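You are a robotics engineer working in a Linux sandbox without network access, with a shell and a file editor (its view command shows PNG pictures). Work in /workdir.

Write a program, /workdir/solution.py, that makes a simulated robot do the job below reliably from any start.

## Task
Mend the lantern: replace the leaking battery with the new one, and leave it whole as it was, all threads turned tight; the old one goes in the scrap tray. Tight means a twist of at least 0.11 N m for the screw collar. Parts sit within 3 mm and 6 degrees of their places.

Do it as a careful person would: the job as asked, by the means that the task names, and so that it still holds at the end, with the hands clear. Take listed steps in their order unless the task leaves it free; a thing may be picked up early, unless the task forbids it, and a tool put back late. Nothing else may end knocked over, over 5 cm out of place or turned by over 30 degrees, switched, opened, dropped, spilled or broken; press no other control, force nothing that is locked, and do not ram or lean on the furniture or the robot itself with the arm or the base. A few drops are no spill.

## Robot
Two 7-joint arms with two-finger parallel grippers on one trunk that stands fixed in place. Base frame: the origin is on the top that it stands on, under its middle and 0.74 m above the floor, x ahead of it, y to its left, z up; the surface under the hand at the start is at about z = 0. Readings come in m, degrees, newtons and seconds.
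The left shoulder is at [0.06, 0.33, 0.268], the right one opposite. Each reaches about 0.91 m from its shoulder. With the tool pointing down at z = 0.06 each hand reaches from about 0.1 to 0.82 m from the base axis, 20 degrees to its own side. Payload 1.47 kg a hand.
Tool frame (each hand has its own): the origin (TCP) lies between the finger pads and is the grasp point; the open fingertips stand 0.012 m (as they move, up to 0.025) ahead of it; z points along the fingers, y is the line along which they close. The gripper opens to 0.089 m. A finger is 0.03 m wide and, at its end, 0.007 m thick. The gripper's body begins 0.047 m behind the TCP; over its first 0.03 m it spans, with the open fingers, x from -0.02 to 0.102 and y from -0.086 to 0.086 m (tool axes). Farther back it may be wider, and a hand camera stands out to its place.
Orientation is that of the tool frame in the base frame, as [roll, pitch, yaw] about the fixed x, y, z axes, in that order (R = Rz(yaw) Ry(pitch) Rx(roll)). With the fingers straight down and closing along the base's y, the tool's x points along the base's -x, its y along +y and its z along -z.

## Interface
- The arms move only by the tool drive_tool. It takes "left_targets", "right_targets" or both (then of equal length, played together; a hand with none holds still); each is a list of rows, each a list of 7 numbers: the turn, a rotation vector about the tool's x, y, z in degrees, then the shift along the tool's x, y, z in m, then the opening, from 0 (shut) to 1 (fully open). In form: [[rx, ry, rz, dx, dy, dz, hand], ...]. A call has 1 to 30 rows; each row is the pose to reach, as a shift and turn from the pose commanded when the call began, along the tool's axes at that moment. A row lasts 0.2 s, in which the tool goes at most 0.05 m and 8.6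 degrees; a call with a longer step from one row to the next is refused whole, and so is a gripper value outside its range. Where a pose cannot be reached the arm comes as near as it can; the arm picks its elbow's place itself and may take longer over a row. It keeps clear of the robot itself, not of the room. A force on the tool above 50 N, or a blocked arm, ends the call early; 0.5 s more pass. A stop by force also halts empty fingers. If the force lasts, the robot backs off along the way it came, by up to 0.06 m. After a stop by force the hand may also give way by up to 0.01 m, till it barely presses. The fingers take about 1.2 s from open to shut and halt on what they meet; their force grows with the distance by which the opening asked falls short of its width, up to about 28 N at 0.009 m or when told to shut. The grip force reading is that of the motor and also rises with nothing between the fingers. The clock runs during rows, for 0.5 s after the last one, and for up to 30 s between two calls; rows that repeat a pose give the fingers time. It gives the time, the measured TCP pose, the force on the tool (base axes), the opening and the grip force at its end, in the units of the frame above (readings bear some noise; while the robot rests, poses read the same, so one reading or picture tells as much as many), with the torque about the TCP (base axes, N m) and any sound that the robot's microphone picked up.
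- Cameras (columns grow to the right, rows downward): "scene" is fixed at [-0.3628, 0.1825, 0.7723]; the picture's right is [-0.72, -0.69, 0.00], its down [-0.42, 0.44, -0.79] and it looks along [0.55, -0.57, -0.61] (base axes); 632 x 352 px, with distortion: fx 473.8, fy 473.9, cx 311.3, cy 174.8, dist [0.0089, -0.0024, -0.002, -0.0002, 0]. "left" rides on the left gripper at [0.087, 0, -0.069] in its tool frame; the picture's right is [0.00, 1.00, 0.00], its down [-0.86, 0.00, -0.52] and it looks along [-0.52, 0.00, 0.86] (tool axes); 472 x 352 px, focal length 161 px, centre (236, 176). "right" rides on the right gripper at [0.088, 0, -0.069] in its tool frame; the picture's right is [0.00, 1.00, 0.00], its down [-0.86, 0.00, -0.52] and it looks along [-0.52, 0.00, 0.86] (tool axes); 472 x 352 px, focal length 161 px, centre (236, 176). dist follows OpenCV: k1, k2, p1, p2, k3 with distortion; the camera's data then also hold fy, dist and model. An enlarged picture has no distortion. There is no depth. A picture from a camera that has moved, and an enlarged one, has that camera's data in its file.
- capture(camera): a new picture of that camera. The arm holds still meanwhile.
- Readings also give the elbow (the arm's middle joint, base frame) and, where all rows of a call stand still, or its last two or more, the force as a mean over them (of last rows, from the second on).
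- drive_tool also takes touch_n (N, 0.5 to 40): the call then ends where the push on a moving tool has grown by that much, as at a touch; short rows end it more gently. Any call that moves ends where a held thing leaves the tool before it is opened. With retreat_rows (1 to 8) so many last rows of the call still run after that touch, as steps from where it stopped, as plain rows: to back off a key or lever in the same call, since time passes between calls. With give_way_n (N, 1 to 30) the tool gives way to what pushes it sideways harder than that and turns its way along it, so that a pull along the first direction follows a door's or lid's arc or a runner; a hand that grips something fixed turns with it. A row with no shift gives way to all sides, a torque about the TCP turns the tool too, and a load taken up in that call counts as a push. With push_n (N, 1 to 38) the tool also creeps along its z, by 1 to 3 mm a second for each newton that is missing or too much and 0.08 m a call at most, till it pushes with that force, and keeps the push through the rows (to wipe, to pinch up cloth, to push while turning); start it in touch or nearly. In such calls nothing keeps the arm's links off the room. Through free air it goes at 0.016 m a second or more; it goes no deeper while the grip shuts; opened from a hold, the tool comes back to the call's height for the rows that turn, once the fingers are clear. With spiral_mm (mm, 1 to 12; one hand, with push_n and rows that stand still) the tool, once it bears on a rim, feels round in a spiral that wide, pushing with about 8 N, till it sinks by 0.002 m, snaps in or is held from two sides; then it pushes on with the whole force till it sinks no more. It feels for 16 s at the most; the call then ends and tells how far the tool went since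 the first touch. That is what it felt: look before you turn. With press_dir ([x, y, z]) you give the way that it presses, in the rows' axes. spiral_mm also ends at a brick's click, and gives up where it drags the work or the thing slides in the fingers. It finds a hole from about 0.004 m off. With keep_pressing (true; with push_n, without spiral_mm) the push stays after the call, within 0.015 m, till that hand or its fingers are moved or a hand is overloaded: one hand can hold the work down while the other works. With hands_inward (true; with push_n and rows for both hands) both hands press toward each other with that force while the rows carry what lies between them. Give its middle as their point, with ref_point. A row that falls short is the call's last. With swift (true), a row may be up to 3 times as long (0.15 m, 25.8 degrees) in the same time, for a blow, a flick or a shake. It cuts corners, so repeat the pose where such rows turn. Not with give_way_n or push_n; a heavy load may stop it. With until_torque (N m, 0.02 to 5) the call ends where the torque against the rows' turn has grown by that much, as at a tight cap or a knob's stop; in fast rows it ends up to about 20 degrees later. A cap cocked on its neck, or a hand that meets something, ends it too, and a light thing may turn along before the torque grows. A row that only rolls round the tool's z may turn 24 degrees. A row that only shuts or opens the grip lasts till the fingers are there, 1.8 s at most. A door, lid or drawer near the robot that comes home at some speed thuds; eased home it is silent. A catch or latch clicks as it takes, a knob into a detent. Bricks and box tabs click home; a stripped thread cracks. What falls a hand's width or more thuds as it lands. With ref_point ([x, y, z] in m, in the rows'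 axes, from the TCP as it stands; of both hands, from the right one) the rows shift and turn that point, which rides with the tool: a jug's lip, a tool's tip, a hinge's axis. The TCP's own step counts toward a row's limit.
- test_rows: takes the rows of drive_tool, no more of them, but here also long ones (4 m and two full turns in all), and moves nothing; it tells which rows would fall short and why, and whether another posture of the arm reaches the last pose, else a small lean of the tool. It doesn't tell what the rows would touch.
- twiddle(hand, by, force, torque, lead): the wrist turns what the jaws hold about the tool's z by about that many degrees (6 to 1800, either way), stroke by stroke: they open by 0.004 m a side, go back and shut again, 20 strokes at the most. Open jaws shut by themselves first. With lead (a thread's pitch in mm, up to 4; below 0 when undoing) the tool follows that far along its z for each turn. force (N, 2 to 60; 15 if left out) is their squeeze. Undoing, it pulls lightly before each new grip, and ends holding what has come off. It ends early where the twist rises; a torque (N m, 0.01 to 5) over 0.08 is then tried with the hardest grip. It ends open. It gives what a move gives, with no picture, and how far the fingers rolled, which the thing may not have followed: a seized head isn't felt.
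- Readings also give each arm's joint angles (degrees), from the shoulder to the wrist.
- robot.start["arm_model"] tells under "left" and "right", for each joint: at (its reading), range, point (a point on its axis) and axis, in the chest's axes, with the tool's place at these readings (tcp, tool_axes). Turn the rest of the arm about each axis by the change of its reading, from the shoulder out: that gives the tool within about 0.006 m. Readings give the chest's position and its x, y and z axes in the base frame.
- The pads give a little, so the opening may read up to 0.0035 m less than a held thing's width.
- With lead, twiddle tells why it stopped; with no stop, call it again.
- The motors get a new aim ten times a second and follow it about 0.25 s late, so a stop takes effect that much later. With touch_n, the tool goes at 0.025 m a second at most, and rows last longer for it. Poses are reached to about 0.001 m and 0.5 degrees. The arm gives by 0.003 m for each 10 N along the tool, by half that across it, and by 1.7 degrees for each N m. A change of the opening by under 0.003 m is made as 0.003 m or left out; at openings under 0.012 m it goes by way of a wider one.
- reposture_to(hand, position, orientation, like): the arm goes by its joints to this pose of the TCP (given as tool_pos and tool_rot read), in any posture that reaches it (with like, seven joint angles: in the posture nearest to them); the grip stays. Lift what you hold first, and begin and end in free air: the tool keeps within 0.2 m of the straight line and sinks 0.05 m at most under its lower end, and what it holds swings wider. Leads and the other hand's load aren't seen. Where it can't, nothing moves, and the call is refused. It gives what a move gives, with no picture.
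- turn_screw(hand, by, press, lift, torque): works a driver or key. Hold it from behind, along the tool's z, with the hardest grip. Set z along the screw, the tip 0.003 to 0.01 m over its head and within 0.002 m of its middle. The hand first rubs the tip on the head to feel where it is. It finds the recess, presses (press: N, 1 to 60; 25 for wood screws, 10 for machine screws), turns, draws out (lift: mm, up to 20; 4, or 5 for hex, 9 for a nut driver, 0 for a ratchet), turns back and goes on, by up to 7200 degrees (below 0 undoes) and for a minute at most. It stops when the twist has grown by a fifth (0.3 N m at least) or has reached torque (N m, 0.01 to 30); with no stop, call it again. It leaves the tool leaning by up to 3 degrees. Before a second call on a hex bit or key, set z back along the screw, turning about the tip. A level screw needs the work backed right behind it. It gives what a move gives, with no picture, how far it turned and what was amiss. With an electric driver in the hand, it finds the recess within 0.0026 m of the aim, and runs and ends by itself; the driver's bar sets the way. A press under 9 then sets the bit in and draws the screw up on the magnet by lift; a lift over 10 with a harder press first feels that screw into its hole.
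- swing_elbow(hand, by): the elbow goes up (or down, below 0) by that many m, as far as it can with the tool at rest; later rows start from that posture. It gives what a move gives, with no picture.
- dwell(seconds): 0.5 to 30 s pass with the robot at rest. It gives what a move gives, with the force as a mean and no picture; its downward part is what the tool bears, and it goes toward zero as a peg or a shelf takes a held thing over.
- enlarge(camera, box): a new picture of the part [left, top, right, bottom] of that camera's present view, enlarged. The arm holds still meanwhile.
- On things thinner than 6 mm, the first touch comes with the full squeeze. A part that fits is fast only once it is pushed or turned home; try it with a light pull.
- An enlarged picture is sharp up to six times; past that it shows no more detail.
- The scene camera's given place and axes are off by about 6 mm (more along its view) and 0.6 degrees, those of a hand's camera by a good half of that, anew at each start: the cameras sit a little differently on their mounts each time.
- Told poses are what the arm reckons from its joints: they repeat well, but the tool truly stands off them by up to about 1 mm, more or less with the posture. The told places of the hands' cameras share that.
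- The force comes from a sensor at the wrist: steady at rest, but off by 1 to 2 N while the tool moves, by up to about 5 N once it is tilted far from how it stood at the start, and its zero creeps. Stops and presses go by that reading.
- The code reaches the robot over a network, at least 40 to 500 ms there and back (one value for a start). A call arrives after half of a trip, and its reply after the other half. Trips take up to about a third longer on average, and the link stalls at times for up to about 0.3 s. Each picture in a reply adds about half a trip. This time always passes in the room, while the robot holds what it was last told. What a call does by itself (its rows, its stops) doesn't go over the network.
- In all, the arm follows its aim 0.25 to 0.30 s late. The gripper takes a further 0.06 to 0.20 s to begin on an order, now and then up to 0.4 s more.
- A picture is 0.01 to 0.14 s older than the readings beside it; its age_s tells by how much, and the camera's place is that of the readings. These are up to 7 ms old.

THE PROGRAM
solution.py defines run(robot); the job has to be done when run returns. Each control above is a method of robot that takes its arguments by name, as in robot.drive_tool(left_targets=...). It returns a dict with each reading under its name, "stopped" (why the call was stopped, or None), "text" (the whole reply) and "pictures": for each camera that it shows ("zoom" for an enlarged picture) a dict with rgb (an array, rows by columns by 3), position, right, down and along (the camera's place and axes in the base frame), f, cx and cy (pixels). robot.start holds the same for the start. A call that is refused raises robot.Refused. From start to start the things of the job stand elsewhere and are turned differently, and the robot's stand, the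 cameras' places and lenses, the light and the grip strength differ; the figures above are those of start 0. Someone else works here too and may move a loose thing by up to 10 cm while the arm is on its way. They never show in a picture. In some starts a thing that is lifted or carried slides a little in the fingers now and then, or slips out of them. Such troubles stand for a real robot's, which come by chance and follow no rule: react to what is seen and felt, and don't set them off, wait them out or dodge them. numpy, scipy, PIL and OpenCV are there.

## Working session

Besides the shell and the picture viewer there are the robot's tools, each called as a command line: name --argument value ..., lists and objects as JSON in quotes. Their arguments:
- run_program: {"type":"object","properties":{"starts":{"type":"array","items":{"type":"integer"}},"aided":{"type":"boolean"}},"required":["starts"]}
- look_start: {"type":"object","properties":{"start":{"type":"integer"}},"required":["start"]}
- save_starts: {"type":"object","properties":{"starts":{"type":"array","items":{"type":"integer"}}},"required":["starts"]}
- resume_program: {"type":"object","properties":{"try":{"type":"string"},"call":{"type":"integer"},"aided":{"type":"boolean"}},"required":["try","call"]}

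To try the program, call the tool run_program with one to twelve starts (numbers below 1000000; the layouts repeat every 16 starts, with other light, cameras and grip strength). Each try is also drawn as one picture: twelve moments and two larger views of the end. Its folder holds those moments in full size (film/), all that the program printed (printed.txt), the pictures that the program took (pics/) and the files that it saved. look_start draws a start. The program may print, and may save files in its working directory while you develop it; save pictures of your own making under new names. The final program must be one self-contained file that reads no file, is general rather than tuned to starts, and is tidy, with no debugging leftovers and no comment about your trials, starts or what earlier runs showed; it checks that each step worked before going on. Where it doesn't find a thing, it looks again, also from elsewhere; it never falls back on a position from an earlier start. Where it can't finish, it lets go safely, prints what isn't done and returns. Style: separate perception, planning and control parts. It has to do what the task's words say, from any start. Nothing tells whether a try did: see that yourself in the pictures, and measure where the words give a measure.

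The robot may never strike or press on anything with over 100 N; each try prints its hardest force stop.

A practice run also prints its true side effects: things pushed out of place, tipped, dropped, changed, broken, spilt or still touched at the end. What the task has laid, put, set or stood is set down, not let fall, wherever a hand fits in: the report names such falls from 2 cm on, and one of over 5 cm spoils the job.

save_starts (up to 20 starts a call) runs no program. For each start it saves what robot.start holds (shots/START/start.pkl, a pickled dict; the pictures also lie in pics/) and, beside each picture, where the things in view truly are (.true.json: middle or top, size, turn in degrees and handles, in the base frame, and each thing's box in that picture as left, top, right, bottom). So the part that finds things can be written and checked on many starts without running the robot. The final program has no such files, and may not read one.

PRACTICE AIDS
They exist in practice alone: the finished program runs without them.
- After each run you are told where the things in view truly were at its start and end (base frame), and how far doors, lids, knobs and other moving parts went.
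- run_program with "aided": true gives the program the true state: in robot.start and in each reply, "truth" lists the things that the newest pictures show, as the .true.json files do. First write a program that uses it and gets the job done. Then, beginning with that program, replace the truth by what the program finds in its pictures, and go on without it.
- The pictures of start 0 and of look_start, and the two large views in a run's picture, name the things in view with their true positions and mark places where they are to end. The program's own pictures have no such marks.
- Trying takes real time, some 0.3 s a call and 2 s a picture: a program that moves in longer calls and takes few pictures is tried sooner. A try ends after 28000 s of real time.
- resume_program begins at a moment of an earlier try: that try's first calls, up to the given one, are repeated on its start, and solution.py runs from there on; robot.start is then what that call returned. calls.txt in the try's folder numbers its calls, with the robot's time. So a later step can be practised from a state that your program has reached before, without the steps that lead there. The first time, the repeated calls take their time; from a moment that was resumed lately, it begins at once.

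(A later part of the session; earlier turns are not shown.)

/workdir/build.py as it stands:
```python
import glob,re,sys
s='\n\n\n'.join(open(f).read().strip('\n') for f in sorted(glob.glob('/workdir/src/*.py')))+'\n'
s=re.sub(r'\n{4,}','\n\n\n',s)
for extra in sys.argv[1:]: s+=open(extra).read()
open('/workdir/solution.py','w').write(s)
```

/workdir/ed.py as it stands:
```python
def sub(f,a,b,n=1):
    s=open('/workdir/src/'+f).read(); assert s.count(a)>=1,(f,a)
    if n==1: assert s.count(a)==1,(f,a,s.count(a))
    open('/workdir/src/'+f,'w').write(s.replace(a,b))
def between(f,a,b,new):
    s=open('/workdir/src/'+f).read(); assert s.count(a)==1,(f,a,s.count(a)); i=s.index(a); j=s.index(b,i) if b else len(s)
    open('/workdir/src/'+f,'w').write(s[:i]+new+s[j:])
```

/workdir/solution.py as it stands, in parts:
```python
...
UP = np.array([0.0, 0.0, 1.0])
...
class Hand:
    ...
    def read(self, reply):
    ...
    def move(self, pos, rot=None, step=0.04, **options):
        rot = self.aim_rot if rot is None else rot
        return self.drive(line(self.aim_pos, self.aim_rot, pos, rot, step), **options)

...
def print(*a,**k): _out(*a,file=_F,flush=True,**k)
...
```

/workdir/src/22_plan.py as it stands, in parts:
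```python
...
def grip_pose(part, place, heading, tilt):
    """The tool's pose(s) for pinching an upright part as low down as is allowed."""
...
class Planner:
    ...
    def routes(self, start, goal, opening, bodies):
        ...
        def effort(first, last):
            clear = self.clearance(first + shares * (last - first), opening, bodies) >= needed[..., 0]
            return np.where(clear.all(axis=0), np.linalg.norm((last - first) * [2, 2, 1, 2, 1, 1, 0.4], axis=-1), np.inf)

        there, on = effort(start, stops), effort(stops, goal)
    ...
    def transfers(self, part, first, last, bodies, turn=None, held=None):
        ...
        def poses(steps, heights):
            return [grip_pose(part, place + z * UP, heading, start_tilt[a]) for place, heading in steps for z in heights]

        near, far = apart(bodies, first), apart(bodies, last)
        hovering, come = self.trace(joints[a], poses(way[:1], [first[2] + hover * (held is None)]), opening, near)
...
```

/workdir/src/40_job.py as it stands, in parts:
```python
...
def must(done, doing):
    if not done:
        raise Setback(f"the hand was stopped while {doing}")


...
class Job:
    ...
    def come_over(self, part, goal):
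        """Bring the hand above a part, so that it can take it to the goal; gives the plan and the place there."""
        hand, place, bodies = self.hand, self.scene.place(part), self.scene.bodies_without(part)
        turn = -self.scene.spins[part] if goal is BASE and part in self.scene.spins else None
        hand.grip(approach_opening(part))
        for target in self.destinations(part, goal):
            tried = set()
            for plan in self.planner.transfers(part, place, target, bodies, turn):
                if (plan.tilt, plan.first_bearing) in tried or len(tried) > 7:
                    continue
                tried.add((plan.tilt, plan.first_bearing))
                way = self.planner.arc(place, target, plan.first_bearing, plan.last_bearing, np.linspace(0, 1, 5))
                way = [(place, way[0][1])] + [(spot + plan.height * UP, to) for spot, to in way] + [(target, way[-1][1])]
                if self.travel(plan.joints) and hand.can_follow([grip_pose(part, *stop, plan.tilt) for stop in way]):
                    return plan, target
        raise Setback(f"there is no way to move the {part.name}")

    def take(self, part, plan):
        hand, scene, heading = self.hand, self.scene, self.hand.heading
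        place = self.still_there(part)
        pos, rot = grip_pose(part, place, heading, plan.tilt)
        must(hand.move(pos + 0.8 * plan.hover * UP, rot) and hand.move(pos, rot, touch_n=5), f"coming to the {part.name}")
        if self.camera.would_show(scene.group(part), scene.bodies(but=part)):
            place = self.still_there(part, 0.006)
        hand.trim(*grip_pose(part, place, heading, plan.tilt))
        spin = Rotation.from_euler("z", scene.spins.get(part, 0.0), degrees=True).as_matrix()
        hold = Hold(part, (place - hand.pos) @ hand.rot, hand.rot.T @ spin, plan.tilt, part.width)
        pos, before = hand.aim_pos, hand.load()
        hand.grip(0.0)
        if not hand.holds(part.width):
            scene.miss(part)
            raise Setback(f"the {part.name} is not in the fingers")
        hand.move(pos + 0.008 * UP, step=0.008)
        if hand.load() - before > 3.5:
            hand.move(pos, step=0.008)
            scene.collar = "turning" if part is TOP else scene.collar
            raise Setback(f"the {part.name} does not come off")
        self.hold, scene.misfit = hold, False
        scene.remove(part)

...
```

```bash
cd /workdir; grep -H "has moved\|not where it was" runs/0{17,18,19,20,21,22,23}_*/dbg.txt | cut -c1-140; echo; grep -H "MOVED" runs/02[0-2]_*/dbg.txt | cut -c1-190 | head -40; cat runs/022_start64/printed.txt | tail -20 | cut -c1-400
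```

```text
runs/017_start36/dbg.txt:the new battery has moved; trying again
runs/017_start36/dbg.txt:    raise Setback(f"the {part.name} has moved")
runs/017_start36/dbg.txt:<run_path>.Setback: the new battery has moved
runs/020_start10/dbg.txt:the leaking battery is not where it was; trying again
runs/020_start10/dbg.txt:the leaking battery is not where it was; trying again
runs/020_start10/dbg.txt:the leaking battery has moved; trying again
runs/020_start10/dbg.txt:the leaking battery is not where it was; trying again
runs/020_start10/dbg.txt:the leaking battery is not where it was; trying again
runs/020_start10/dbg.txt:the leaking battery is not where it was; trying again
runs/020_start10/dbg.txt:the leaking battery is not where it was; trying again
runs/020_start8/dbg.txt:the leaking battery is not where it was; trying again
runs/020_start8/dbg.txt:the leaking battery is not where it was; trying again
runs/020_start8/dbg.txt:the leaking battery is not where it was; trying again
runs/020_start8/dbg.txt:the leaking battery is not where it was; trying again
runs/020_start8/dbg.txt:the leaking battery is not where it was; trying again
runs/020_start8/dbg.txt:the leaking battery is not where it was; trying again
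runs/020_start8/dbg.txt:the leaking battery is not where it was; trying again
runs/020_start8/dbg.txt:the leaking battery is not where it was; trying again
runs/020_start8/dbg.txt:the leaking battery is not where it was; trying again
runs/020_start8/dbg.txt:the leaking battery is not where it was; trying again
runs/020_start8/dbg.txt:the leaking battery is not where it was; trying again
runs/020_start8/dbg.txt:the leaking battery is not where it was; trying again
runs/020_start8/dbg.txt:the leaking battery is not where it was; trying again
runs/020_start8/dbg.txt:Given up: the leaking battery is not where it was.
runs/020_start9/dbg.txt:the leaking battery has moved; trying again
runs/020_start9/dbg.txt:the leaking battery is not where it was; trying again
runs/021_start12/dbg.txt:the new battery has moved; trying again
runs/021_start13/dbg.txt:the lamp unit is not where it was; trying again
runs/021_start13/dbg.txt:the lamp unit is not where it was; trying again
runs/021_start13/dbg.txt:the lamp unit is not where it was; trying again
runs/021_start13/dbg.txt:the lamp unit is not where it was; trying again
runs/021_start13/dbg.txt:the lamp unit is not where it was; trying again
runs/021_start13/dbg.txt:the lamp unit is not where it was; trying again
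runs/021_start13/dbg.txt:the lamp unit is not where it was; trying again
runs/021_start13/dbg.txt:the lamp unit is not where it was; trying again
runs/021_start13/dbg.txt:the lamp unit is not where it was; trying again
runs/021_start13/dbg.txt:the lamp unit is not where it was; trying again
runs/021_start13/dbg.txt:the lamp unit is not where it was; trying again
runs/021_start13/dbg.txt:the lamp unit is not where it was; trying again
runs/021_start13/dbg.txt:the lamp unit is not where it was; trying again
runs/021_start13/dbg.txt:Given up: the lamp unit is not where it was.
runs/021_start2/dbg.txt:the new battery has moved; trying again
runs/021_start4/dbg.txt:the scrap tray has moved; trying again
runs/021_start4/dbg.txt:the scrap tray is not where it was; trying again
runs/023_start23/dbg.txt:the top has moved; trying again
runs/023_start25/dbg.txt:the top has moved; trying again

runs/020_start3/dbg.txt:   MOVED call 504 t=728 leaking battery [0.158 0.328 0.032] -> [0.156 0.297 0.016] tilt 90
runs/020_start7/dbg.txt:   MOVED call 160 t=332 scrap tray [0.167 0.462 0.015] -> [0.154 0.46  0.015] tilt 0
runs/020_start8/dbg.txt:   MOVED call 164 t=326 lantern hood [0.34  0.202 0.071] -> [0.346 0.199 0.071] tilt 0
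runs/021_start1/dbg.txt:   MOVED call 237 t=420 scrap tray [ 0.177 -0.576  0.015] -> [ 0.177 -0.577  0.133] tilt 0
runs/021_start1/dbg.txt:   MOVED call 237 t=420 leaking battery [ 0.145 -0.582  0.02 ] -> [ 0.145 -0.582  0.138] tilt 90
runs/021_start1/dbg.txt:   MOVED call 238 t=430 scrap tray [ 0.177 -0.577  0.133] -> [ 0.077 -0.551  0.126] tilt 1
runs/021_start1/dbg.txt:   MOVED call 238 t=430 leaking battery [ 0.145 -0.582  0.138] -> [ 0.057 -0.538  0.131] tilt 90
runs/021_start1/dbg.txt:   MOVED call 241 t=434 scrap tray [ 0.077 -0.551  0.126] -> [ 0.081 -0.558  0.075] tilt 1
runs/021_start1/dbg.txt:   MOVED call 241 t=434 leaking battery [ 0.057 -0.538  0.131] -> [ 0.061 -0.545  0.081] tilt 90
runs/021_start1/dbg.txt:   MOVED call 242 t=437 scrap tray [ 0.081 -0.558  0.075] -> [ 0.081 -0.559  0.015] tilt 0
runs/021_start1/dbg.txt:   MOVED call 242 t=437 leaking battery [ 0.061 -0.545  0.081] -> [ 0.061 -0.546  0.02 ] tilt 90
runs/021_start1/dbg.txt:   MOVED call 243 t=438 leaking battery [ 0.061 -0.546  0.02 ] -> [ 0.077 -0.538  0.02 ] tilt 90
runs/021_start1/dbg.txt:   MOVED call 277 t=500 scrap tray [ 0.082 -0.557  0.015] -> [ 0.081 -0.558  0.134] tilt 1
runs/021_start1/dbg.txt:   MOVED call 277 t=500 leaking battery [ 0.079 -0.535  0.02 ] -> [ 0.078 -0.536  0.139] tilt 89
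runs/021_start1/dbg.txt:   MOVED call 278 t=504 scrap tray [ 0.081 -0.558  0.134] -> [ 0.077 -0.552  0.126] tilt 0
runs/021_start1/dbg.txt:   MOVED call 278 t=504 leaking battery [ 0.078 -0.536  0.139] -> [ 0.075 -0.53   0.132] tilt 89
runs/021_start1/dbg.txt:   MOVED call 281 t=508 scrap tray [ 0.077 -0.552  0.126] -> [ 0.082 -0.559  0.075] tilt 1
runs/021_start1/dbg.txt:   MOVED call 281 t=508 leaking battery [ 0.075 -0.53   0.131] -> [ 0.08  -0.537  0.08 ] tilt 89
runs/021_start1/dbg.txt:   MOVED call 282 t=511 scrap tray [ 0.082 -0.559  0.075] -> [ 0.082 -0.559  0.015] tilt 0
runs/021_start1/dbg.txt:   MOVED call 282 t=511 leaking battery [ 0.08  -0.537  0.08 ] -> [ 0.079 -0.537  0.02 ] tilt 89
runs/021_start1/dbg.txt:   MOVED call 305 t=548 scrap tray [ 0.081 -0.563  0.015] -> [ 0.082 -0.563  0.134] tilt 1
runs/021_start1/dbg.txt:   MOVED call 305 t=548 leaking battery [ 0.081 -0.542  0.02 ] -> [ 0.082 -0.541  0.139] tilt 89
runs/021_start1/dbg.txt:   MOVED call 306 t=552 scrap tray [ 0.082 -0.563  0.134] -> [ 0.337 -0.317  0.251] tilt 2
runs/021_start1/dbg.txt:   MOVED call 306 t=552 leaking battery [ 0.082 -0.541  0.139] -> [ 0.319 -0.305  0.256] tilt 87
runs/021_start1/dbg.txt:   MOVED call 307 t=556 scrap tray [ 0.337 -0.317  0.251] -> [ 0.394 -0.072  0.154] tilt 90
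runs/021_start1/dbg.txt:   MOVED call 307 t=556 leaking battery [ 0.319 -0.305  0.256] -> [ 0.418 -0.061  0.132] tilt 0
runs/021_start1/dbg.txt:   MOVED call 312 t=562 scrap tray [ 0.395 -0.073  0.154] -> [ 0.391 -0.057  0.071] tilt 90
runs/021_start1/dbg.txt:   MOVED call 312 t=562 leaking battery [ 0.418 -0.062  0.132] -> [ 0.415 -0.045  0.049] tilt 1
runs/021_start1/dbg.txt:   MOVED call 316 t=568 new battery [ 0.33  -0.07   0.031] -> [ 0.324 -0.07   0.031] tilt 0
runs/021_start1/dbg.txt:   MOVED call 316 t=568 leaking battery [ 0.414 -0.044  0.034] -> [ 0.408 -0.039  0.036] tilt 6
runs/021_start1/dbg.txt:   MOVED call 317 t=571 scrap tray [ 0.387 -0.052  0.059] -> [ 0.334 -0.187  0.02 ] tilt 174
runs/021_start1/dbg.txt:   MOVED call 317 t=571 new battery [ 0.324 -0.07   0.031] -> [ 0.318 -0.072  0.031] tilt 0
runs/021_start1/dbg.txt:   MOVED call 317 t=571 leaking battery [ 0.408 -0.039  0.036] -> [ 0.316 -0.187  0.016] tilt 89
runs/021_start12/dbg.txt:   MOVED call 239 t=464 new battery [ 0.371 -0.138  0.031] -> [ 0.299 -0.086  0.031] tilt 1
runs/021_start14/dbg.txt:   MOVED call 163 t=348 scrap tray [0.267 0.602 0.015] -> [0.266 0.625 0.015] tilt 0
runs/021_start2/dbg.txt:   MOVED call 177 t=337 new battery [0.149 0.561 0.031] -> [0.227 0.572 0.031] tilt 1
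runs/021_start5/dbg.txt:   MOVED call 232 t=368 lantern hood [0.214 0.303 0.134] -> [0.207 0.303 0.137] tilt 7
runs/021_start5/dbg.txt:   MOVED call 234 t=374 lantern hood [0.208 0.303 0.137] -> [0.216 0.304 0.134] tilt 0
runs/021_start5/dbg.txt:   MOVED call 341 t=484 lamp unit [0.214 0.307 0.082] -> [0.22  0.307 0.085] tilt 5
runs/021_start5/dbg.txt:   MOVED call 341 t=484 lantern hood [0.214 0.307 0.134] -> [0.234 0.308 0.14 ] tilt 12
[402] ['The lantern is mended.']
```

```bash
cd /workdir; python build.py; python -m pyflakes solution.py 2>&1 | head; awk 'length>120{print FILENAME":"FNR": "length}' solution.py; python - <<'E'
import ast,re,collections
s=open('solution.py').read(); t=ast.parse(s)
names=set()
for n in ast.walk(t):
    if isinstance(n,(ast.FunctionDef,ast.ClassDef)): names.add(n.name)
    if isinstance(n,ast.Name) and isinstance(n.ctx,ast.Store): names.add(n.id)
    if isinstance(n,ast.Attribute) and isinstance(n.ctx,ast.Store): names.add(n.attr)
    if isinstance(n,ast.alias): names.add(n.asname or n.name)
    if isinstance(n,ast.arg): names.add(n.arg)
for n in sorted(names):
    if len(re.findall(r'\b'+n+r'\b',s))<2: print('once',n)
E
wc solution.py; grep -n "^# " solution.py; grep -n "#" solution.py | grep -v "^[0-9]*:#" | cut -c1-170
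```

```text
python3.13: No module named pyflakes
solution.py:952: 121
solution.py:1025: 121
solution.py:1564: 121
solution.py:1573: 122
 1833 10394 90004 solution.py
59:# ---------------------------------------------------------------------------
60:# The lantern's parts
61:# ---------------------------------------------------------------------------
169:# ---------------------------------------------------------------------------
170:# Perception
171:# ---------------------------------------------------------------------------
601:# ---------------------------------------------------------------------------
602:# Planning
603:# ---------------------------------------------------------------------------
1102:# ---------------------------------------------------------------------------
1103:# Control
1104:# ---------------------------------------------------------------------------
1205:# ---------------------------------------------------------------------------
1206:# The job
1207:# ---------------------------------------------------------------------------
84:    signs: list            # (colour, there or not, inner radius, outer radius, height), in mm
85:    shape: Shape           # as it stands on the table
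86:    hanging: Shape = None  # as it hangs in the fingers or sits in the lantern
87:    least_vote: float = 0.05   # how well the signs must agree
88:    least_edges: float = 0.62  # the share of its edges that must be found
89:    width: float = 0.0     # between the fingers
90:    lowest: float = 0.0    # the fingers stay above this
91:    seat: float = 0.0      # the height of its foot in the lantern
92:    entry: float = 0.0     # the height of its foot where it begins to fit
102:    shapes: list        # those that it may have, as its loose pieces slide
103:    signs: list         # as those of a part, round the place under its mark
104:    bands: list         # (colour, from, to), in mm
106:    grips: tuple        # where the fingers may take it; the last is for standing it up
107:    height: float       # of the middle of its foot over the table
108:    droop: float = 0.0  # of its top end
708:        self.stack = [OLD, LAMP, TOP]  # the parts in the lantern, from the bottom up
709:        self.spins = {}                # how far each part is turned from how it sat in the lantern
710:        self.lying = {}                # the bodies of parts that lie on their side
711:        self.missing = []              # things that have to be looked for
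712:        self.out_of_reach = []         # places where no lying part can be taken up
713:        self.undone = 0.0              # how far the collar is turned from tight
714:        self.collar = "tight"          # or "turning", or "free"
715:        self.misfit = False            # the top has to come off and go on again
778:LOW_THINGS = 0.04   # whatever lies about on the table may be this high
832:    height: float       # of the part's foot on the way
833:    hover: float        # of the tool above its grip, before it takes the part
834:    joints: np.ndarray  # at that hover
842:    turn: float   # of the tool's heading from the part's
843:    along: float  # from the part's foot
845:    roll: float   # of the tool about the part
846:    depth: float  # of the fingertips beyond the part's axis
877:    joints: np.ndarray  # at the middle heading, drawn back by BACK
1066:            # A touch does no harm to the base or the tray, and the tray is not as round as its shape.
1211:MOST_STEPS = 45  # about ten do the job if nothing goes wrong
1228:    raising: bool = False  # it lay, and can be stood up from this grip
1251:    # Getting about
1282:    # Finding things
1444:    # The collar
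1458:            self.scene.places[BASE] = place  # as seen from above, which tells it better
1545:    # Moving parts
1693:    # Parts that have fallen over
1754:    # The whole
```

```bash
cd /workdir; for n in 952 1025 1564 1573; do sed -n ${n}p solution.py; done; cat > /tmp/e.py <<'E'
from ed import *
sub('22_plan.py','''            return np.where(clear.all(axis=0), np.linalg.norm((last - first) * [2, 2, 1, 2, 1, 1, 0.4], axis=-1), np.inf)
''','''            length = np.linalg.norm((last - first) * [2, 2, 1, 2, 1, 1, 0.4], axis=-1)
            return np.where(clear.all(axis=0), length, np.inf)
''')
sub('22_plan.py','''            return [grip_pose(part, place + z * UP, heading, start_tilt[a]) for place, heading in steps for z in heights]
''','''            return [grip_pose(part, place + z * UP, heading, start_tilt[a])
                    for place, heading in steps for z in heights]
''')
sub('40_job.py','''                way = [(place, way[0][1])] + [(spot + plan.height * UP, to) for spot, to in way] + [(target, way[-1][1])]
''','''                way = [(place, way[0][1]), *[(spot + plan.height * UP, to) for spot, to in way], (target, way[-1][1])]
''')
sub('40_job.py','''        must(hand.move(pos + 0.8 * plan.hover * UP, rot) and hand.move(pos, rot, touch_n=5), f"coming to the {part.name}")
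''','''        came = hand.move(pos + 0.8 * plan.hover * UP, rot) and hand.move(pos, rot, touch_n=5)
        must(came, f"coming to the {part.name}")
''')
sub('05_parts.py','''    signs: list            # (colour, there or not, inner radius, outer radius, height), in mm
    shape: Shape           # as it stands on the table
    hanging: Shape = None  # as it hangs in the fingers or sits in the lantern
    least_vote: float = 0.05   # how well the signs must agree
    least_edges: float = 0.62  # the share of its edges that must be found
    width: float = 0.0     # between the fingers
    lowest: float = 0.0    # the fingers stay above this
    seat: float = 0.0      # the height of its foot in the lantern
    entry: float = 0.0     # the height of its foot where it begins to fit
''','''    signs: list                # (colour, there or not, inner radius, outer radius, height), in mm
    shape: Shape               # as it stands on the table
    hanging: Shape = None      # as it hangs in the fingers or sits in the lantern
    least_vote: float = 0.05   # how well the signs must agree
    least_edges: float = 0.62  # the share of its edges that must be found
    width: float = 0.0         # between the fingers
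    lowest: float = 0.0        # the fingers stay above this
    seat: float = 0.0          # the height of its foot in the lantern
    entry: float = 0.0         # the height of its foot where it begins to fit
''')
E
PYTHONPATH=/workdir python /tmp/e.py; python build.py; awk 'length>120{print FILENAME":"FNR": "length}' solution.py; python -c "import runpy; runpy.run_path('solution.py')"
```

```text
            return np.where(clear.all(axis=0), np.linalg.norm((last - first) * [2, 2, 1, 2, 1, 1, 0.4], axis=-1), np.inf)
            return [grip_pose(part, place + z * UP, heading, start_tilt[a]) for place, heading in steps for z in heights]
                way = [(place, way[0][1])] + [(spot + plan.height * UP, to) for spot, to in way] + [(target, way[-1][1])]
        must(hand.move(pos + 0.8 * plan.hover * UP, rot) and hand.move(pos, rot, touch_n=5), f"coming to the {part.name}")
```

run_program --starts '[76,77,78,79,80,81,82,83,84,85,86,87]'

```text
start 76: the program ran to its end; ended at 783 s after 400 calls; force stops 0; side effects: none; picture: runs/024_start76/film.png
truly, at the start (base frame, m): lantern base middle [0.258, -0.384, 0.026], turned -153.0 degrees; new battery middle [0.091, -0.605, 0.031], turned 107.0 degrees; lamp unit middle [0.258, -0.384, 0.082], turned -153.0 degrees; reflector middle [0.258, -0.384, 0.081], turned -153.0 degrees; lantern globe middle [0.258, -0.384, 0.094], turned -153.0 degrees; screw collar middle [0.258, -0.384, 0.057], turned -153.0 degrees; lantern hood middle [0.258, -0.384, 0.134], turned -153.0 degrees; scrap tray top [0.024, -0.464, 0.004], turned -121.0 degrees; lantern leaflet middle [0.481, -0.432, 0.133], turned -95.0 degrees; peg tub middle [0.265, -0.21, 0.02], turned -86.0 degrees; teal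 t-shirt middle [0.177, 0.13, 0.022], its own corners (two of the hem, then the upper outer ends) [[0.126, 0.107, 0.003], [0.181, 0.136, 0.002], [0.209, 0.068, 0.001], [0.133, 0.245, 0.002]], the middle of its top edge [0.222, 0.165, 0.002], 22% lying open
truly, at the end (base frame, m): lantern base middle [0.258, -0.383, 0.026], turned -156.0 degrees; lamp unit middle [0.258, -0.383, 0.082], turned -156.0 degrees; reflector middle [0.257, -0.383, 0.081], turned -155.0 degrees; lantern globe middle [0.258, -0.384, 0.094], turned -155.0 degrees; screw collar middle [0.258, -0.383, 0.057], turned -115.0 degrees; lantern hood middle [0.258, -0.384, 0.134], turned -155.0 degrees; leaking battery middle [0.024, -0.461, 0.035], turned 140.0 degrees; scrap tray top [0.024, -0.464, 0.004], turned -121.0 degrees; lantern leaflet middle [0.481, -0.432, 0.133], turned -95.0 degrees; peg tub middle [0.265, -0.21, 0.02], turned -86.0 degrees; teal t-shirt middle [0.177, 0.13, 0.022], its own corners (two of the hem, then the upper outer ends) [[0.126, 0.107, 0.003], [0.181, 0.136, 0.002], [0.209, 0.068, 0.001], [0.133, 0.245, 0.002]], the middle of its top edge [0.222, 0.165, 0.002], 22% lying open
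The lantern is mended.

start 77: the program ran to its end; ended at 735 s after 374 calls; force stops 0; side effects: none; picture: runs/024_start77/film.png
truly, at the start (base frame, m): lantern base middle [0.082, -0.5, 0.026], turned -150.0 degrees; new battery middle [0.063, -0.621, 0.031], turned -26.0 degrees; lamp unit middle [0.082, -0.5, 0.082], turned -150.0 degrees; reflector middle [0.082, -0.5, 0.081], turned -150.0 degrees; lantern globe middle [0.082, -0.5, 0.094], turned -150.0 degrees; screw collar middle [0.082, -0.5, 0.057], turned -150.0 degrees; lantern hood middle [0.082, -0.5, 0.134], turned -150.0 degrees; scrap tray top [0.243, -0.426, 0.004], turned -44.0 degrees; torch box middle [0.045, -0.77, 0.019], turned -2.0 degrees; cell box middle [0.18, -0.77, 0.012], turned 5.0 degrees; candle box middle [0.05, -0.86, 0.015], turned 2.0 degrees; night lamp box middle [0.19, -0.86, 0.02], turned -4.0 degrees; adaptor box middle [0.295, -0.89, 0.02], turned -86.0 degrees; peg tub middle [0.265, -0.21, 0.02], turned -86.0 degrees; brown carton left wall middle [0.11, -1.03, 0.008], turned to 2.0 degrees (shut 90.0, open 0.0); brown carton left bottom flap middle [0.025, -1.03, 0.008], turned to 0.0 degrees (shut 90.0, open 0.0)
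truly, at the end (base frame, m): lantern base middle [0.083, -0.501, 0.026], turned -153.0 degrees; lamp unit middle [0.083, -0.501, 0.082], turned -153.0 degrees; reflector middle [0.083, -0.5, 0.081], turned -153.0 degrees; lantern globe middle [0.083, -0.501, 0.094], turned -153.0 degrees; screw collar middle [0.083, -0.501, 0.057], turned -127.0 degrees; lantern hood middle [0.083, -0.501, 0.134], turned -153.0 degrees; leaking battery middle [0.241, -0.424, 0.035], turned -94.0 degrees; scrap tray top [0.243, -0.426, 0.004], turned -44.0 degrees; lantern leaflet middle [0.486, -0.436, 0.133], turned -98.0 degrees; peg tub middle [0.265, -0.21, 0.02], turned -86.0 degrees; scrap tray middle [0.243, -0.426, 0.015], turned -44.0 degrees; teal t-shirt middle [0.177, 0.13, 0.022], its own corners (two of the hem, then the upper outer ends) [[0.126, 0.107, 0.003], [0.181, 0.136, 0.002], [0.209, 0.068, 0.001], [0.133, 0.245, 0.002]], the middle of its top edge [0.222, 0.165, 0.002], 22% lying open
truly, parts that move: brown carton left wall turns from 90 (shut) to 0 (open) degrees: 2 at the start, 2 to 2 on the way, 2 at the end; brown carton left bottom flap turns from 90 (shut) to 0 (open) degrees: 0 at the start, 0 to 0 on the way, 0 at the end; brown carton left top flap turns from 90 (shut) to 0 (open) degrees: 0 at the start, 0 to 0 on the way, 0 at the end
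The lantern is mended.

start 78: the program ran to its end; ended at 689 s after 374 calls; force stops 0; side effects: none; picture: runs/024_start78/film.png
truly, at the start (base frame, m): lantern base middle [0.2, 0.38, 0.026], turned 97.0 degrees; new battery middle [0.342, 0.463, 0.031], turned -178.0 degrees; lamp unit middle [0.2, 0.38, 0.082], turned 97.0 degrees; reflector middle [0.2, 0.38, 0.081], turned 97.0 degrees; lantern globe middle [0.2, 0.38, 0.094], turned 97.0 degrees; screw collar middle [0.2, 0.38, 0.057], turned 97.0 degrees; lantern hood middle [0.2, 0.38, 0.134], turned 97.0 degrees; scrap tray top [0.267, 0.602, 0.004], turned 167.0 degrees; adaptor box middle [0.055, 0.84, 0.02], turned 94.0 degrees; cell box middle [0.17, 0.72, 0.012], turned -175.0 degrees; night lamp box middle [0.16, 0.81, 0.02], turned 176.0 degrees; clothes peg middle [0.315, 0.05, 0.008], turned 160.0 degrees; torch box middle [0.305, 0.72, 0.019], turned 178.0 degrees; carton leaflet middle [-0.154, 0.93, 0.133], turned 90.0 degrees; scrap tray middle [0.267, 0.602, 0.015], turned 167.0 degrees; candle box middle [0.3, 0.81, 0.015], turned -178.0 degrees
truly, at the end (base frame, m): lantern base middle [0.2, 0.38, 0.026], turned 91.0 degrees; new battery middle [0.2, 0.38, 0.039], turned 170.0 degrees; lamp unit middle [0.2, 0.38, 0.082], turned 92.0 degrees; seal ring middle [0.2, 0.38, 0.059], turned 95.0 degrees; reflector middle [0.2, 0.38, 0.081], turned 90.0 degrees; lantern globe middle [0.201, 0.38, 0.094], turned 92.0 degrees; screw collar middle [0.2, 0.38, 0.057], turned 122.0 degrees; lantern hood middle [0.201, 0.38, 0.134], turned 92.0 degrees; leaking battery middle [0.263, 0.598, 0.035], turned 131.0 degrees; scrap tray top [0.267, 0.602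, 0.004], turned 167.0 degrees; teal t-shirt middle [0.173, -0.18, 0.022], its own corners (two of the hem, then the upper outer ends) [[0.224, -0.157, 0.003], [0.169, -0.186, 0.002], [0.141, -0.118, 0.001], [0.217, -0.295, 0.002]], the middle of its top edge [0.128, -0.215, 0.002], 22% lying open; clothes peg middle [0.315, 0.05, 0.008], turned 160.0 degrees
truly, parts that move: brown carton left top flap turns from 90 (shut) to 0 (open) degrees: 0 at the start, 0 to 0 on the way, 0 at the end
The lantern is mended.

start 79: the program ran to its end; ended at 747 s after 378 calls; force stops 0; side effects: none; picture: runs/024_start79/film.png
truly, at the start (base frame, m): lantern base middle [0.261, -0.494, 0.026], turned -18.0 degrees; new battery middle [0.097, -0.619, 0.031], turned 67.0 degrees; reflector middle [0.261, -0.494, 0.081], turned -18.0 degrees; lantern globe middle [0.261, -0.494, 0.094], turned -18.0 degrees; screw collar middle [0.261, -0.494, 0.057], turned -18.0 degrees; lantern hood middle [0.261, -0.494, 0.134], turned -18.0 degrees; scrap tray top [0.085, -0.48, 0.004], turned 127.0 degrees; lantern leaflet middle [0.492, -0.382, 0.133], turned -82.0 degrees; peg tub middle [0.265, -0.21, 0.02], turned -86.0 degrees; teal t-shirt middle [0.177, 0.13, 0.022], its own corners (two of the hem, then the upper outer ends) [[0.126, 0.107, 0.003], [0.181, 0.136, 0.002], [0.209, 0.068, 0.001], [0.133, 0.245, 0.002]], the middle of its top edge [0.222, 0.165, 0.002], 22% lying open; scrap tray middle [0.085, -0.48, 0.015], turned 127.0 degrees
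truly, at the end (base frame, m): lantern base middle [0.262, -0.495, 0.026], turned -15.0 degrees; reflector middle [0.261, -0.496, 0.081], turned -13.0 degrees; lantern globe middle [0.262, -0.495, 0.094], turned -14.0 degrees; screw collar middle [0.262, -0.495, 0.057], turned 10.0 degrees; lantern hood middle [0.262, -0.495, 0.134], turned -14.0 degrees; leaking battery middle [0.081, -0.476, 0.035], turned -58.0 degrees; scrap tray top [0.085, -0.48, 0.004], turned 127.0 degrees; lantern leaflet middle [0.492, -0.382, 0.133], turned -82.0 degrees; peg tub middle [0.265, -0.21, 0.02], turned -86.0 degrees; teal t-shirt middle [0.177, 0.13, 0.022], its own corners (two of the hem, then the upper outer ends) [[0.126, 0.107, 0.003], [0.181, 0.136, 0.002], [0.209, 0.068, 0.001], [0.133, 0.245, 0.002]], the middle of its top edge [0.222, 0.165, 0.002], 22% lying open
The lantern is mended.

start 80: the program ran to its end; ended at 786 s after 400 calls; force stops 0; side effects: none; picture: runs/024_start80/film.png
truly, at the start (base frame, m): lantern base middle [0.295, -0.372, 0.026], turned -124.0 degrees; new battery middle [0.159, -0.344, 0.031], turned 20.0 degrees; lamp unit middle [0.295, -0.372, 0.082], turned -124.0 degrees; reflector middle [0.295, -0.372, 0.081], turned -124.0 degrees; lantern globe middle [0.295, -0.372, 0.094], turned -124.0 degrees; screw collar middle [0.295, -0.372, 0.057], turned -124.0 degrees; lantern hood middle [0.295, -0.372, 0.134], turned -124.0 degrees; lantern leaflet middle [0.495, -0.44, 0.133], turned -89.0 degrees; peg tub middle [0.265, -0.21, 0.02], turned -86.0 degrees; clothes peg middle [0.135, -0.11, 0.008], turned 22.0 degrees; teal t-shirt middle [0.177, 0.13, 0.022], its own corners (two of the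 hem, then the upper outer ends) [[0.126, 0.107, 0.003], [0.181, 0.136, 0.002], [0.209, 0.068, 0.001], [0.133, 0.245, 0.002]], the middle of its top edge [0.222, 0.165, 0.002], 22% lying open
truly, at the end (base frame, m): lantern base middle [0.295, -0.373, 0.026], turned -117.0 degrees; lamp unit middle [0.295, -0.372, 0.082], turned -119.0 degrees; reflector middle [0.295, -0.372, 0.081], turned -118.0 degrees; lantern globe middle [0.295, -0.373, 0.094], turned -117.0 degrees; screw collar middle [0.295, -0.373, 0.057], turned -71.0 degrees; lantern hood middle [0.295, -0.373, 0.134], turned -117.0 degrees; leaking battery middle [0.013, -0.525, 0.035], turned 164.0 degrees; scrap tray top [0.012, -0.524, 0.004], turned 75.0 degrees; lantern leaflet middle [0.495, -0.44, 0.133], turned -89.0 degrees; peg tub middle [0.265, -0.21, 0.02], turned -86.0 degrees; teal t-shirt middle [0.177, 0.13, 0.022], its own corners (two of the hem, then the upper outer ends) [[0.126, 0.107, 0.003], [0.181, 0.136, 0.002], [0.209, 0.068, 0.001], [0.133, 0.245, 0.002]], the middle of its top edge [0.222, 0.165, 0.002], 22% lying open
the new battery has moved; trying again
The lantern is mended.

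start 81: the program ran to its end; ended at 749 s after 375 calls; force stops 0; side effects: none; picture: runs/024_start81/film.png
truly, at the start (base frame, m): lantern base middle [0.203, -0.407, 0.026], turned -134.0 degrees; new battery middle [0.063, -0.495, 0.031], turned 86.0 degrees; lamp unit middle [0.203, -0.407, 0.082], turned -134.0 degrees; reflector middle [0.203, -0.407, 0.081], turned -134.0 degrees; lantern globe middle [0.203, -0.407, 0.094], turned -134.0 degrees; screw collar middle [0.203, -0.407, 0.057], turned -134.0 degrees; lantern hood middle [0.203, -0.407, 0.134], turned -134.0 degrees; scrap tray top [0.18, -0.573, 0.004], turned -125.0 degrees; torch box middle [0.045, -0.77, 0.019], turned -2.0 degrees; cell box middle [0.18, -0.77, 0.012], turned 5.0 degrees; candle box middle [0.05, -0.86, 0.015], turned 2.0 degrees; night lamp box middle [0.19, -0.86, 0.02], turned -4.0 degrees; peg tub middle [0.265, -0.21, 0.02], turned -86.0 degrees; lantern leaflet middle [0.48, -0.353, 0.133], turned -87.0 degrees; scrap tray middle [0.18, -0.573, 0.015], turned -125.0 degrees; adaptor box middle [0.295, -0.89, 0.02], turned -86.0 degrees
truly, at the end (base frame, m): lantern base middle [0.203, -0.407, 0.026], turned -138.0 degrees; reflector middle [0.203, -0.407, 0.081], turned -143.0 degrees; lantern globe middle [0.203, -0.407, 0.094], turned -138.0 degrees; screw collar middle [0.203, -0.407, 0.057], turned -110.0 degrees; lantern hood middle [0.203, -0.407, 0.134], turned -138.0 degrees; leaking battery middle [0.176, -0.571, 0.035], turned -169.0 degrees; scrap tray top [0.18, -0.573, 0.004], turned -125.0 degrees; lantern leaflet middle [0.48, -0.353, 0.133], turned -87.0 degrees; peg tub middle [0.265, -0.21, 0.02], turned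 -86.0 degrees; teal t-shirt middle [0.177, 0.13, 0.022], its own corners (two of the hem, then the upper outer ends) [[0.126, 0.107, 0.003], [0.181, 0.136, 0.002], [0.209, 0.068, 0.001], [0.133, 0.245, 0.002]], the middle of its top edge [0.222, 0.165, 0.002], 22% lying open
truly, parts that move: brown carton left wall turns from 90 (shut) to 0 (open) degrees: 2 at the start, 2 to 2 on the way, 2 at the end; brown carton left bottom flap turns from 90 (shut) to 0 (open) degrees: 0 at the start, 0 to 0 on the way, 0 at the end
The lantern is mended.

start 82: the program ran to its end; ended at 781 s after 374 calls; force stops 0; side effects: none; picture: runs/024_start82/film.png
truly, at the start (base frame, m): lantern base middle [0.298, 0.323, 0.026], turned 129.0 degrees; new battery middle [0.149, 0.561, 0.031], turned -179.0 degrees; lamp unit middle [0.298, 0.323, 0.082], turned 129.0 degrees; reflector middle [0.298, 0.323, 0.081], turned 129.0 degrees; lantern globe middle [0.298, 0.323, 0.094], turned 129.0 degrees; screw collar middle [0.298, 0.323, 0.057], turned 129.0 degrees; lantern hood middle [0.298, 0.323, 0.134], turned 129.0 degrees; scrap tray top [0.163, 0.465, 0.004], turned -171.0 degrees; clothes peg middle [0.315, 0.05, 0.008], turned 160.0 degrees; torch box middle [0.305, 0.72, 0.019], turned 178.0 degrees; scrap tray middle [0.163, 0.465, 0.015], turned -171.0 degrees; clothes peg middle [0.215, 0.06, 0.008], turned -158.0 degrees; cell box middle [0.17, 0.72, 0.012], turned -175.0 degrees; candle box middle [0.3, 0.81, 0.015], turned -178.0 degrees
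truly, at the end (base frame, m): lantern base middle [0.299, 0.323, 0.026], turned 123.0 degrees; new battery middle [0.3, 0.323, 0.039], turned 105.0 degrees; lantern globe middle [0.299, 0.322, 0.094], turned 124.0 degrees; screw collar middle [0.299, 0.323, 0.057], turned 149.0 degrees; lantern hood middle [0.299, 0.322, 0.134], turned 124.0 degrees; leaking battery middle [0.16, 0.461, 0.035], turned -176.0 degrees; scrap tray top [0.163, 0.465, 0.004], turned -171.0 degrees; teal t-shirt middle [0.173, -0.18, 0.022], its own corners (two of the hem, then the upper outer ends) [[0.223, -0.157, 0.003], [0.169, -0.186, 0.002], [0.141, -0.118, 0.001], [0.217, -0.295, 0.002]], the middle of its top edge [0.128, -0.215, 0.002], 22% lying open; scrap tray middle [0.163, 0.465, 0.015], turned -171.0 degrees; clothes peg middle [0.315, 0.05, 0.008], turned 160.0 degrees
truly, parts that move: brown carton left top flap turns from 90 (shut) to 0 (open) degrees: 0 at the start, 0 to 0 on the way, 0 at the end; brown carton left wall turns from 90 (shut) to 0 (open) degrees: 2 at the start, 2 to 2 on the way, 2 at the end
The lantern is mended.

start 83: the program ran to its end; ended at 698 s after 371 calls; force stops 0; side effects: none; picture: runs/024_start83/film.png
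truly, at the start (base frame, m): lantern base middle [0.201, 0.382, 0.026], turned 75.0 degrees; new battery middle [0.143, 0.485, 0.031], turned 149.0 degrees; lamp unit middle [0.201, 0.382, 0.082], turned 75.0 degrees; reflector middle [0.201, 0.382, 0.081], turned 75.0 degrees; lantern globe middle [0.201, 0.382, 0.094], turned 75.0 degrees; screw collar middle [0.201, 0.382, 0.057], turned 75.0 degrees; lantern hood middle [0.201, 0.382, 0.134], turned 75.0 degrees; scrap tray top [0.338, 0.544, 0.004], turned -86.0 degrees; clothes peg middle [0.315, 0.05, 0.008], turned 160.0 degrees; adaptor box middle [0.055, 0.84, 0.02], turned 94.0 degrees; night lamp box middle [0.16, 0.81, 0.02], turned 176.0 degrees; cell box middle [0.17, 0.72, 0.012], turned -175.0 degrees; clothes peg middle [0.215, 0.06, 0.008], turned -158.0 degrees; carton leaflet middle [-0.154, 0.93, 0.133], turned 90.0 degrees; torch box middle [0.305, 0.72, 0.019], turned 178.0 degrees; candle box middle [0.3, 0.81, 0.015], turned -178.0 degrees
truly, at the end (base frame, m): lantern base middle [0.2, 0.382, 0.026], turned 74.0 degrees; new battery middle [0.201, 0.382, 0.039], turned 107.0 degrees; lamp unit middle [0.2, 0.382, 0.082], turned 74.0 degrees; seal ring middle [0.2, 0.382, 0.059], turned 74.0 degrees; reflector middle [0.199, 0.382, 0.081], turned 74.0 degrees; lantern globe middle [0.2, 0.382, 0.094], turned 74.0 degrees; screw collar middle [0.2, 0.382, 0.057], turned 102.0 degrees; lantern hood middle [0.2, 0.382, 0.134], turned 74.0 degrees; leaking battery middle [0.337, 0.541, 0.035], turned 93.0 degrees; scrap tray top [0.338, 0.544, 0.004], turned -86.0 degrees; scrap tray middle [0.338, 0.544, 0.015], turned -86.0 degrees; teal t-shirt middle [0.173, -0.18, 0.022], its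 own corners (two of the hem, then the upper outer ends) [[0.223, -0.157, 0.003], [0.169, -0.186, 0.002], [0.141, -0.118, 0.001], [0.217, -0.295, 0.002]], the middle of its top edge [0.128, -0.215, 0.002], 22% lying open; clothes peg middle [0.315, 0.05, 0.008], turned 160.0 degrees
truly, parts that move: brown carton left top flap turns from 90 (shut) to 0 (open) degrees: 0 at the start, 0 to 0 on the way, 0 at the end
The lantern is mended.

start 84: the program ran to its end; ended at 743 s after 393 calls; force stops 0; side effects: none; picture: runs/024_start84/film.png
truly, at the start (base frame, m): lantern base middle [0.204, -0.385, 0.026], turned -74.0 degrees; new battery middle [0.245, -0.546, 0.031], turned -164.0 degrees; lamp unit middle [0.204, -0.385, 0.082], turned -74.0 degrees; reflector middle [0.204, -0.385, 0.081], turned -74.0 degrees; lantern globe middle [0.204, -0.385, 0.094], turned -74.0 degrees; screw collar middle [0.204, -0.385, 0.057], turned -74.0 degrees; lantern hood middle [0.204, -0.385, 0.134], turned -74.0 degrees; scrap tray top [0.065, -0.619, 0.004], turned -177.0 degrees; torch box middle [0.045, -0.77, 0.019], turned -2.0 degrees; cell box middle [0.18, -0.77, 0.012], turned 5.0 degrees; scrap tray middle [0.065, -0.619, 0.015], turned -177.0 degrees; candle box middle [0.05, -0.86, 0.015], turned 2.0 degrees; night lamp box middle [0.19, -0.86, 0.02], turned -4.0 degrees; peg tub middle [0.265, -0.21, 0.02], turned -86.0 degrees; lantern leaflet middle [0.438, -0.376, 0.133], turned -87.0 degrees; adaptor box middle [0.295, -0.89, 0.02], turned -86.0 degrees
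truly, at the end (base frame, m): lantern base middle [0.204, -0.385, 0.026], turned -78.0 degrees; lamp unit middle [0.203, -0.385, 0.082], turned -78.0 degrees; reflector middle [0.202, -0.385, 0.081], turned -78.0 degrees; lantern globe middle [0.203, -0.386, 0.094], turned -79.0 degrees; screw collar middle [0.204, -0.385, 0.057], turned -38.0 degrees; lantern hood middle [0.203, -0.386, 0.134], turned -79.0 degrees; leaking battery middle [0.064, -0.616, 0.035], turned -141.0 degrees; scrap tray top [0.065, -0.619, 0.004], turned -177.0 degrees; lantern leaflet middle [0.438, -0.376, 0.133], turned -87.0 degrees; peg tub middle [0.265, -0.21, 0.02], turned -86.0 degrees; teal t-shirt middle [0.177, 0.13, 0.022], its own corners (two of the hem, then the upper outer ends) [[0.126, 0.107, 0.003], [0.181, 0.136, 0.002], [0.209, 0.068, 0.001], [0.133, 0.245, 0.002]], the middle of its top edge [0.222, 0.165, 0.002], 22% lying open
truly, parts that move: brown carton left wall turns from 90 (shut) to 0 (open) degrees: 2 at the start, 2 to 2 on the way, 2 at the end; brown carton left bottom flap turns from 90 (shut) to 0 (open) degrees: 0 at the start, 0 to 0 on the way, 0 at the end
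The lantern is mended.

start 85: the program ran to its end; ended at 687 s after 367 calls; force stops 0; side effects: none; picture: runs/024_start85/film.png
truly, at the start (base frame, m): lantern base middle [0.217, 0.301, 0.026], turned 114.0 degrees; new battery middle [0.285, 0.427, 0.031], turned 90.0 degrees; lamp unit middle [0.217, 0.301, 0.082], turned 114.0 degrees; reflector middle [0.217, 0.301, 0.081], turned 114.0 degrees; lantern globe middle [0.217, 0.301, 0.094], turned 114.0 degrees; screw collar middle [0.217, 0.301, 0.057], turned 114.0 degrees; lantern hood middle [0.217, 0.301, 0.134], turned 114.0 degrees; scrap tray top [0.184, 0.507, 0.004], turned 175.0 degrees; cell box middle [0.17, 0.72, 0.012], turned -175.0 degrees; night lamp box middle [0.16, 0.81, 0.02], turned 176.0 degrees; torch box middle [0.305, 0.72, 0.019], turned 178.0 degrees; candle box middle [0.3, 0.81, 0.015], turned -178.0 degrees; adaptor box middle [0.055, 0.84, 0.02], turned 94.0 degrees; scrap tray middle [0.184, 0.507, 0.015], turned 175.0 degrees; clothes peg middle [0.315, 0.05, 0.008], turned 160.0 degrees; brown carton left top flap middle [0.155, 0.98, 0.008], turned to 0.0 degrees (shut 90.0, open 0.0)
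truly, at the end (base frame, m): lantern base middle [0.217, 0.301, 0.026], turned 111.0 degrees; new battery middle [0.217, 0.302, 0.039], turned 54.0 degrees; lamp unit middle [0.218, 0.301, 0.082], turned 111.0 degrees; seal ring middle [0.218, 0.301, 0.059], turned 111.0 degrees; reflector middle [0.218, 0.301, 0.081], turned 111.0 degrees; lantern globe middle [0.218, 0.301, 0.094], turned 112.0 degrees; screw collar middle [0.217, 0.301, 0.057], turned 134.0 degrees; lantern hood middle [0.218, 0.301, 0.134], turned 112.0 degrees; leaking battery middle [0.183, 0.501, 0.035], turned 179.0 degrees; scrap tray top [0.184, 0.507, 0.004], turned 175.0 degrees; teal t-shirt middle [0.173, -0.18, 0.022], its own corners (two of the hem, then the upper outer ends) [[0.223, -0.157, 0.003], [0.169, -0.186, 0.002], [0.141, -0.118, 0.001], [0.217, -0.295, 0.002]], the middle of its top edge [0.128, -0.215, 0.002], 22% lying open; scrap tray middle [0.184, 0.507, 0.015], turned 175.0 degrees; clothes peg middle [0.315, 0.05, 0.008], turned 160.0 degrees
truly, parts that move: brown carton left top flap turns from 90 (shut) to 0 (open) degrees: 0 at the start, 0 to 0 on the way, 0 at the end; brown carton left wall turns from 90 (shut) to 0 (open) degrees: 2 at the start, 2 to 2 on the way, 2 at the end
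The lantern is mended.

start 86: the program ran to its end; ended at 773 s after 390 calls; force stops 0; side effects: none; picture: runs/024_start86/film.png
truly, at the start (base frame, m): lantern base middle [0.224, -0.383, 0.026], turned -42.0 degrees; new battery middle [0.073, -0.454, 0.031], turned 114.0 degrees; lamp unit middle [0.224, -0.383, 0.082], turned -42.0 degrees; reflector middle [0.224, -0.383, 0.081], turned -42.0 degrees; lantern globe middle [0.224, -0.383, 0.094], turned -42.0 degrees; screw collar middle [0.224, -0.383, 0.057], turned -42.0 degrees; lantern hood middle [0.224, -0.383, 0.134], turned -42.0 degrees; scrap tray top [0.172, -0.561, 0.004], turned 79.0 degrees; torch box middle [0.045, -0.77, 0.019], turned -2.0 degrees; cell box middle [0.18, -0.77, 0.012], turned 5.0 degrees; candle box middle [0.05, -0.86, 0.015], turned 2.0 degrees; night lamp box middle [0.19, -0.86, 0.02], turned -4.0 degrees; peg tub middle [0.265, -0.21, 0.02], turned -86.0 degrees; scrap tray middle [0.172, -0.561, 0.015], turned 79.0 degrees; adaptor box middle [0.295, -0.89, 0.02], turned -86.0 degrees; clothes peg middle [0.135, -0.11, 0.008], turned 22.0 degrees
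truly, at the end (base frame, m): lantern base middle [0.223, -0.383, 0.026], turned -45.0 degrees; lamp unit middle [0.223, -0.383, 0.082], turned -44.0 degrees; reflector middle [0.222, -0.383, 0.081], turned -44.0 degrees; lantern globe middle [0.222, -0.383, 0.094], turned -44.0 degrees; screw collar middle [0.223, -0.383, 0.057], turned -6.0 degrees; lantern hood middle [0.222, -0.383, 0.134], turned -44.0 degrees; leaking battery middle [0.169, -0.558, 0.035], turned -88.0 degrees; scrap tray top [0.172, -0.561, 0.004], turned 79.0 degrees; lantern leaflet middle [0.485, -0.395, 0.133], turned -88.0 degrees; peg tub middle [0.265, -0.21, 0.02], turned -86.0 degrees; teal t-shirt middle [0.177, 0.13, 0.022], its own corners (two of the hem, then the upper outer ends) [[0.126, 0.107, 0.003], [0.181, 0.136, 0.002], [0.209, 0.068, 0.001], [0.133, 0.245, 0.002]], the middle of its top edge [0.222, 0.165, 0.002], 22% lying open
truly, parts that move: brown carton left wall turns from 90 (shut) to 0 (open) degrees: 2 at the start, 2 to 2 on the way, 2 at the end; brown carton left bottom flap turns from 90 (shut) to 0 (open) degrees: 0 at the start, 0 to 0 on the way, 0 at the end
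The lantern is mended.

start 87: the program ran to its end; ended at 731 s after 391 calls; force stops 0; side effects: none; picture: runs/024_start87/film.png
truly, at the start (base frame, m): lantern base middle [0.32, 0.479, 0.026], turned 81.0 degrees; new battery middle [0.241, 0.348, 0.031], turned 6.0 degrees; lamp unit middle [0.32, 0.479, 0.082], turned 81.0 degrees; reflector middle [0.32, 0.479, 0.081], turned 81.0 degrees; lantern globe middle [0.32, 0.479, 0.094], turned 81.0 degrees; screw collar middle [0.32, 0.479, 0.057], turned 81.0 degrees; lantern hood middle [0.32, 0.479, 0.134], turned 81.0 degrees; scrap tray top [0.167, 0.462, 0.004], turned -171.0 degrees; clothes peg middle [0.315, 0.05, 0.008], turned 160.0 degrees; scrap tray middle [0.167, 0.462, 0.015], turned -171.0 degrees; clothes peg middle [0.215, 0.06, 0.008], turned -158.0 degrees; torch box middle [0.305, 0.72, 0.019], turned 178.0 degrees
truly, at the end (base frame, m): lantern base middle [0.321, 0.479, 0.026], turned 80.0 degrees; new battery middle [0.321, 0.479, 0.039], turned 27.0 degrees; lamp unit middle [0.321, 0.479, 0.082], turned 80.0 degrees; seal ring middle [0.32, 0.479, 0.059], turned 79.0 degrees; reflector middle [0.321, 0.479, 0.081], turned 80.0 degrees; lantern globe middle [0.32, 0.479, 0.094], turned 81.0 degrees; screw collar middle [0.321, 0.479, 0.057], turned 109.0 degrees; lantern hood middle [0.32, 0.479, 0.134], turned 81.0 degrees; leaking battery middle [0.165, 0.46, 0.035], turned 103.0 degrees; scrap tray top [0.167, 0.462, 0.004], turned -171.0 degrees; teal t-shirt middle [0.173, -0.18, 0.022], its own corners (two of the hem, then the upper outer ends) [[0.223, -0.157, 0.003], [0.169, -0.186, 0.002], [0.141, -0.118, 0.001], [0.217, -0.295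, 0.002]], the middle of its top edge [0.128, -0.215, 0.002], 22% lying open; scrap tray middle [0.167, 0.462, 0.015], turned -171.0 degrees; clothes peg middle [0.315, 0.05, 0.008], turned 160.0 degrees
truly, parts that move: brown carton left top flap turns from 90 (shut) to 0 (open) degrees: 0 at the start, 0 to 0 on the way, 0 at the end; brown carton left wall turns from 90 (shut) to 0 (open) degrees: 2 at the start, 2 to 2 on the way, 2 at the end
the new battery has slipped out; trying again
The lantern is mended.
```

```bash
cd /workdir; cp solution.py final_024.py; md5sum solution.py; ls runs/024_start87 runs/024_start87/film; grep -c . runs/024_start87/calls.txt
```

```text
8643c837ce2f0aa7afb02239800bd9c2  solution.py
runs/024_start87:
calls.txt
film
film.png
pics
printed.txt
solution.py

runs/024_start87/film:
00_0s.png
01_21s.png
02_56s.png
03_86s.png
04_114s.png
05_172s.png
06_226s.png
07_313s.png
08_388s.png
09_482s.png
10_669s.png
11_731s.png
391
```

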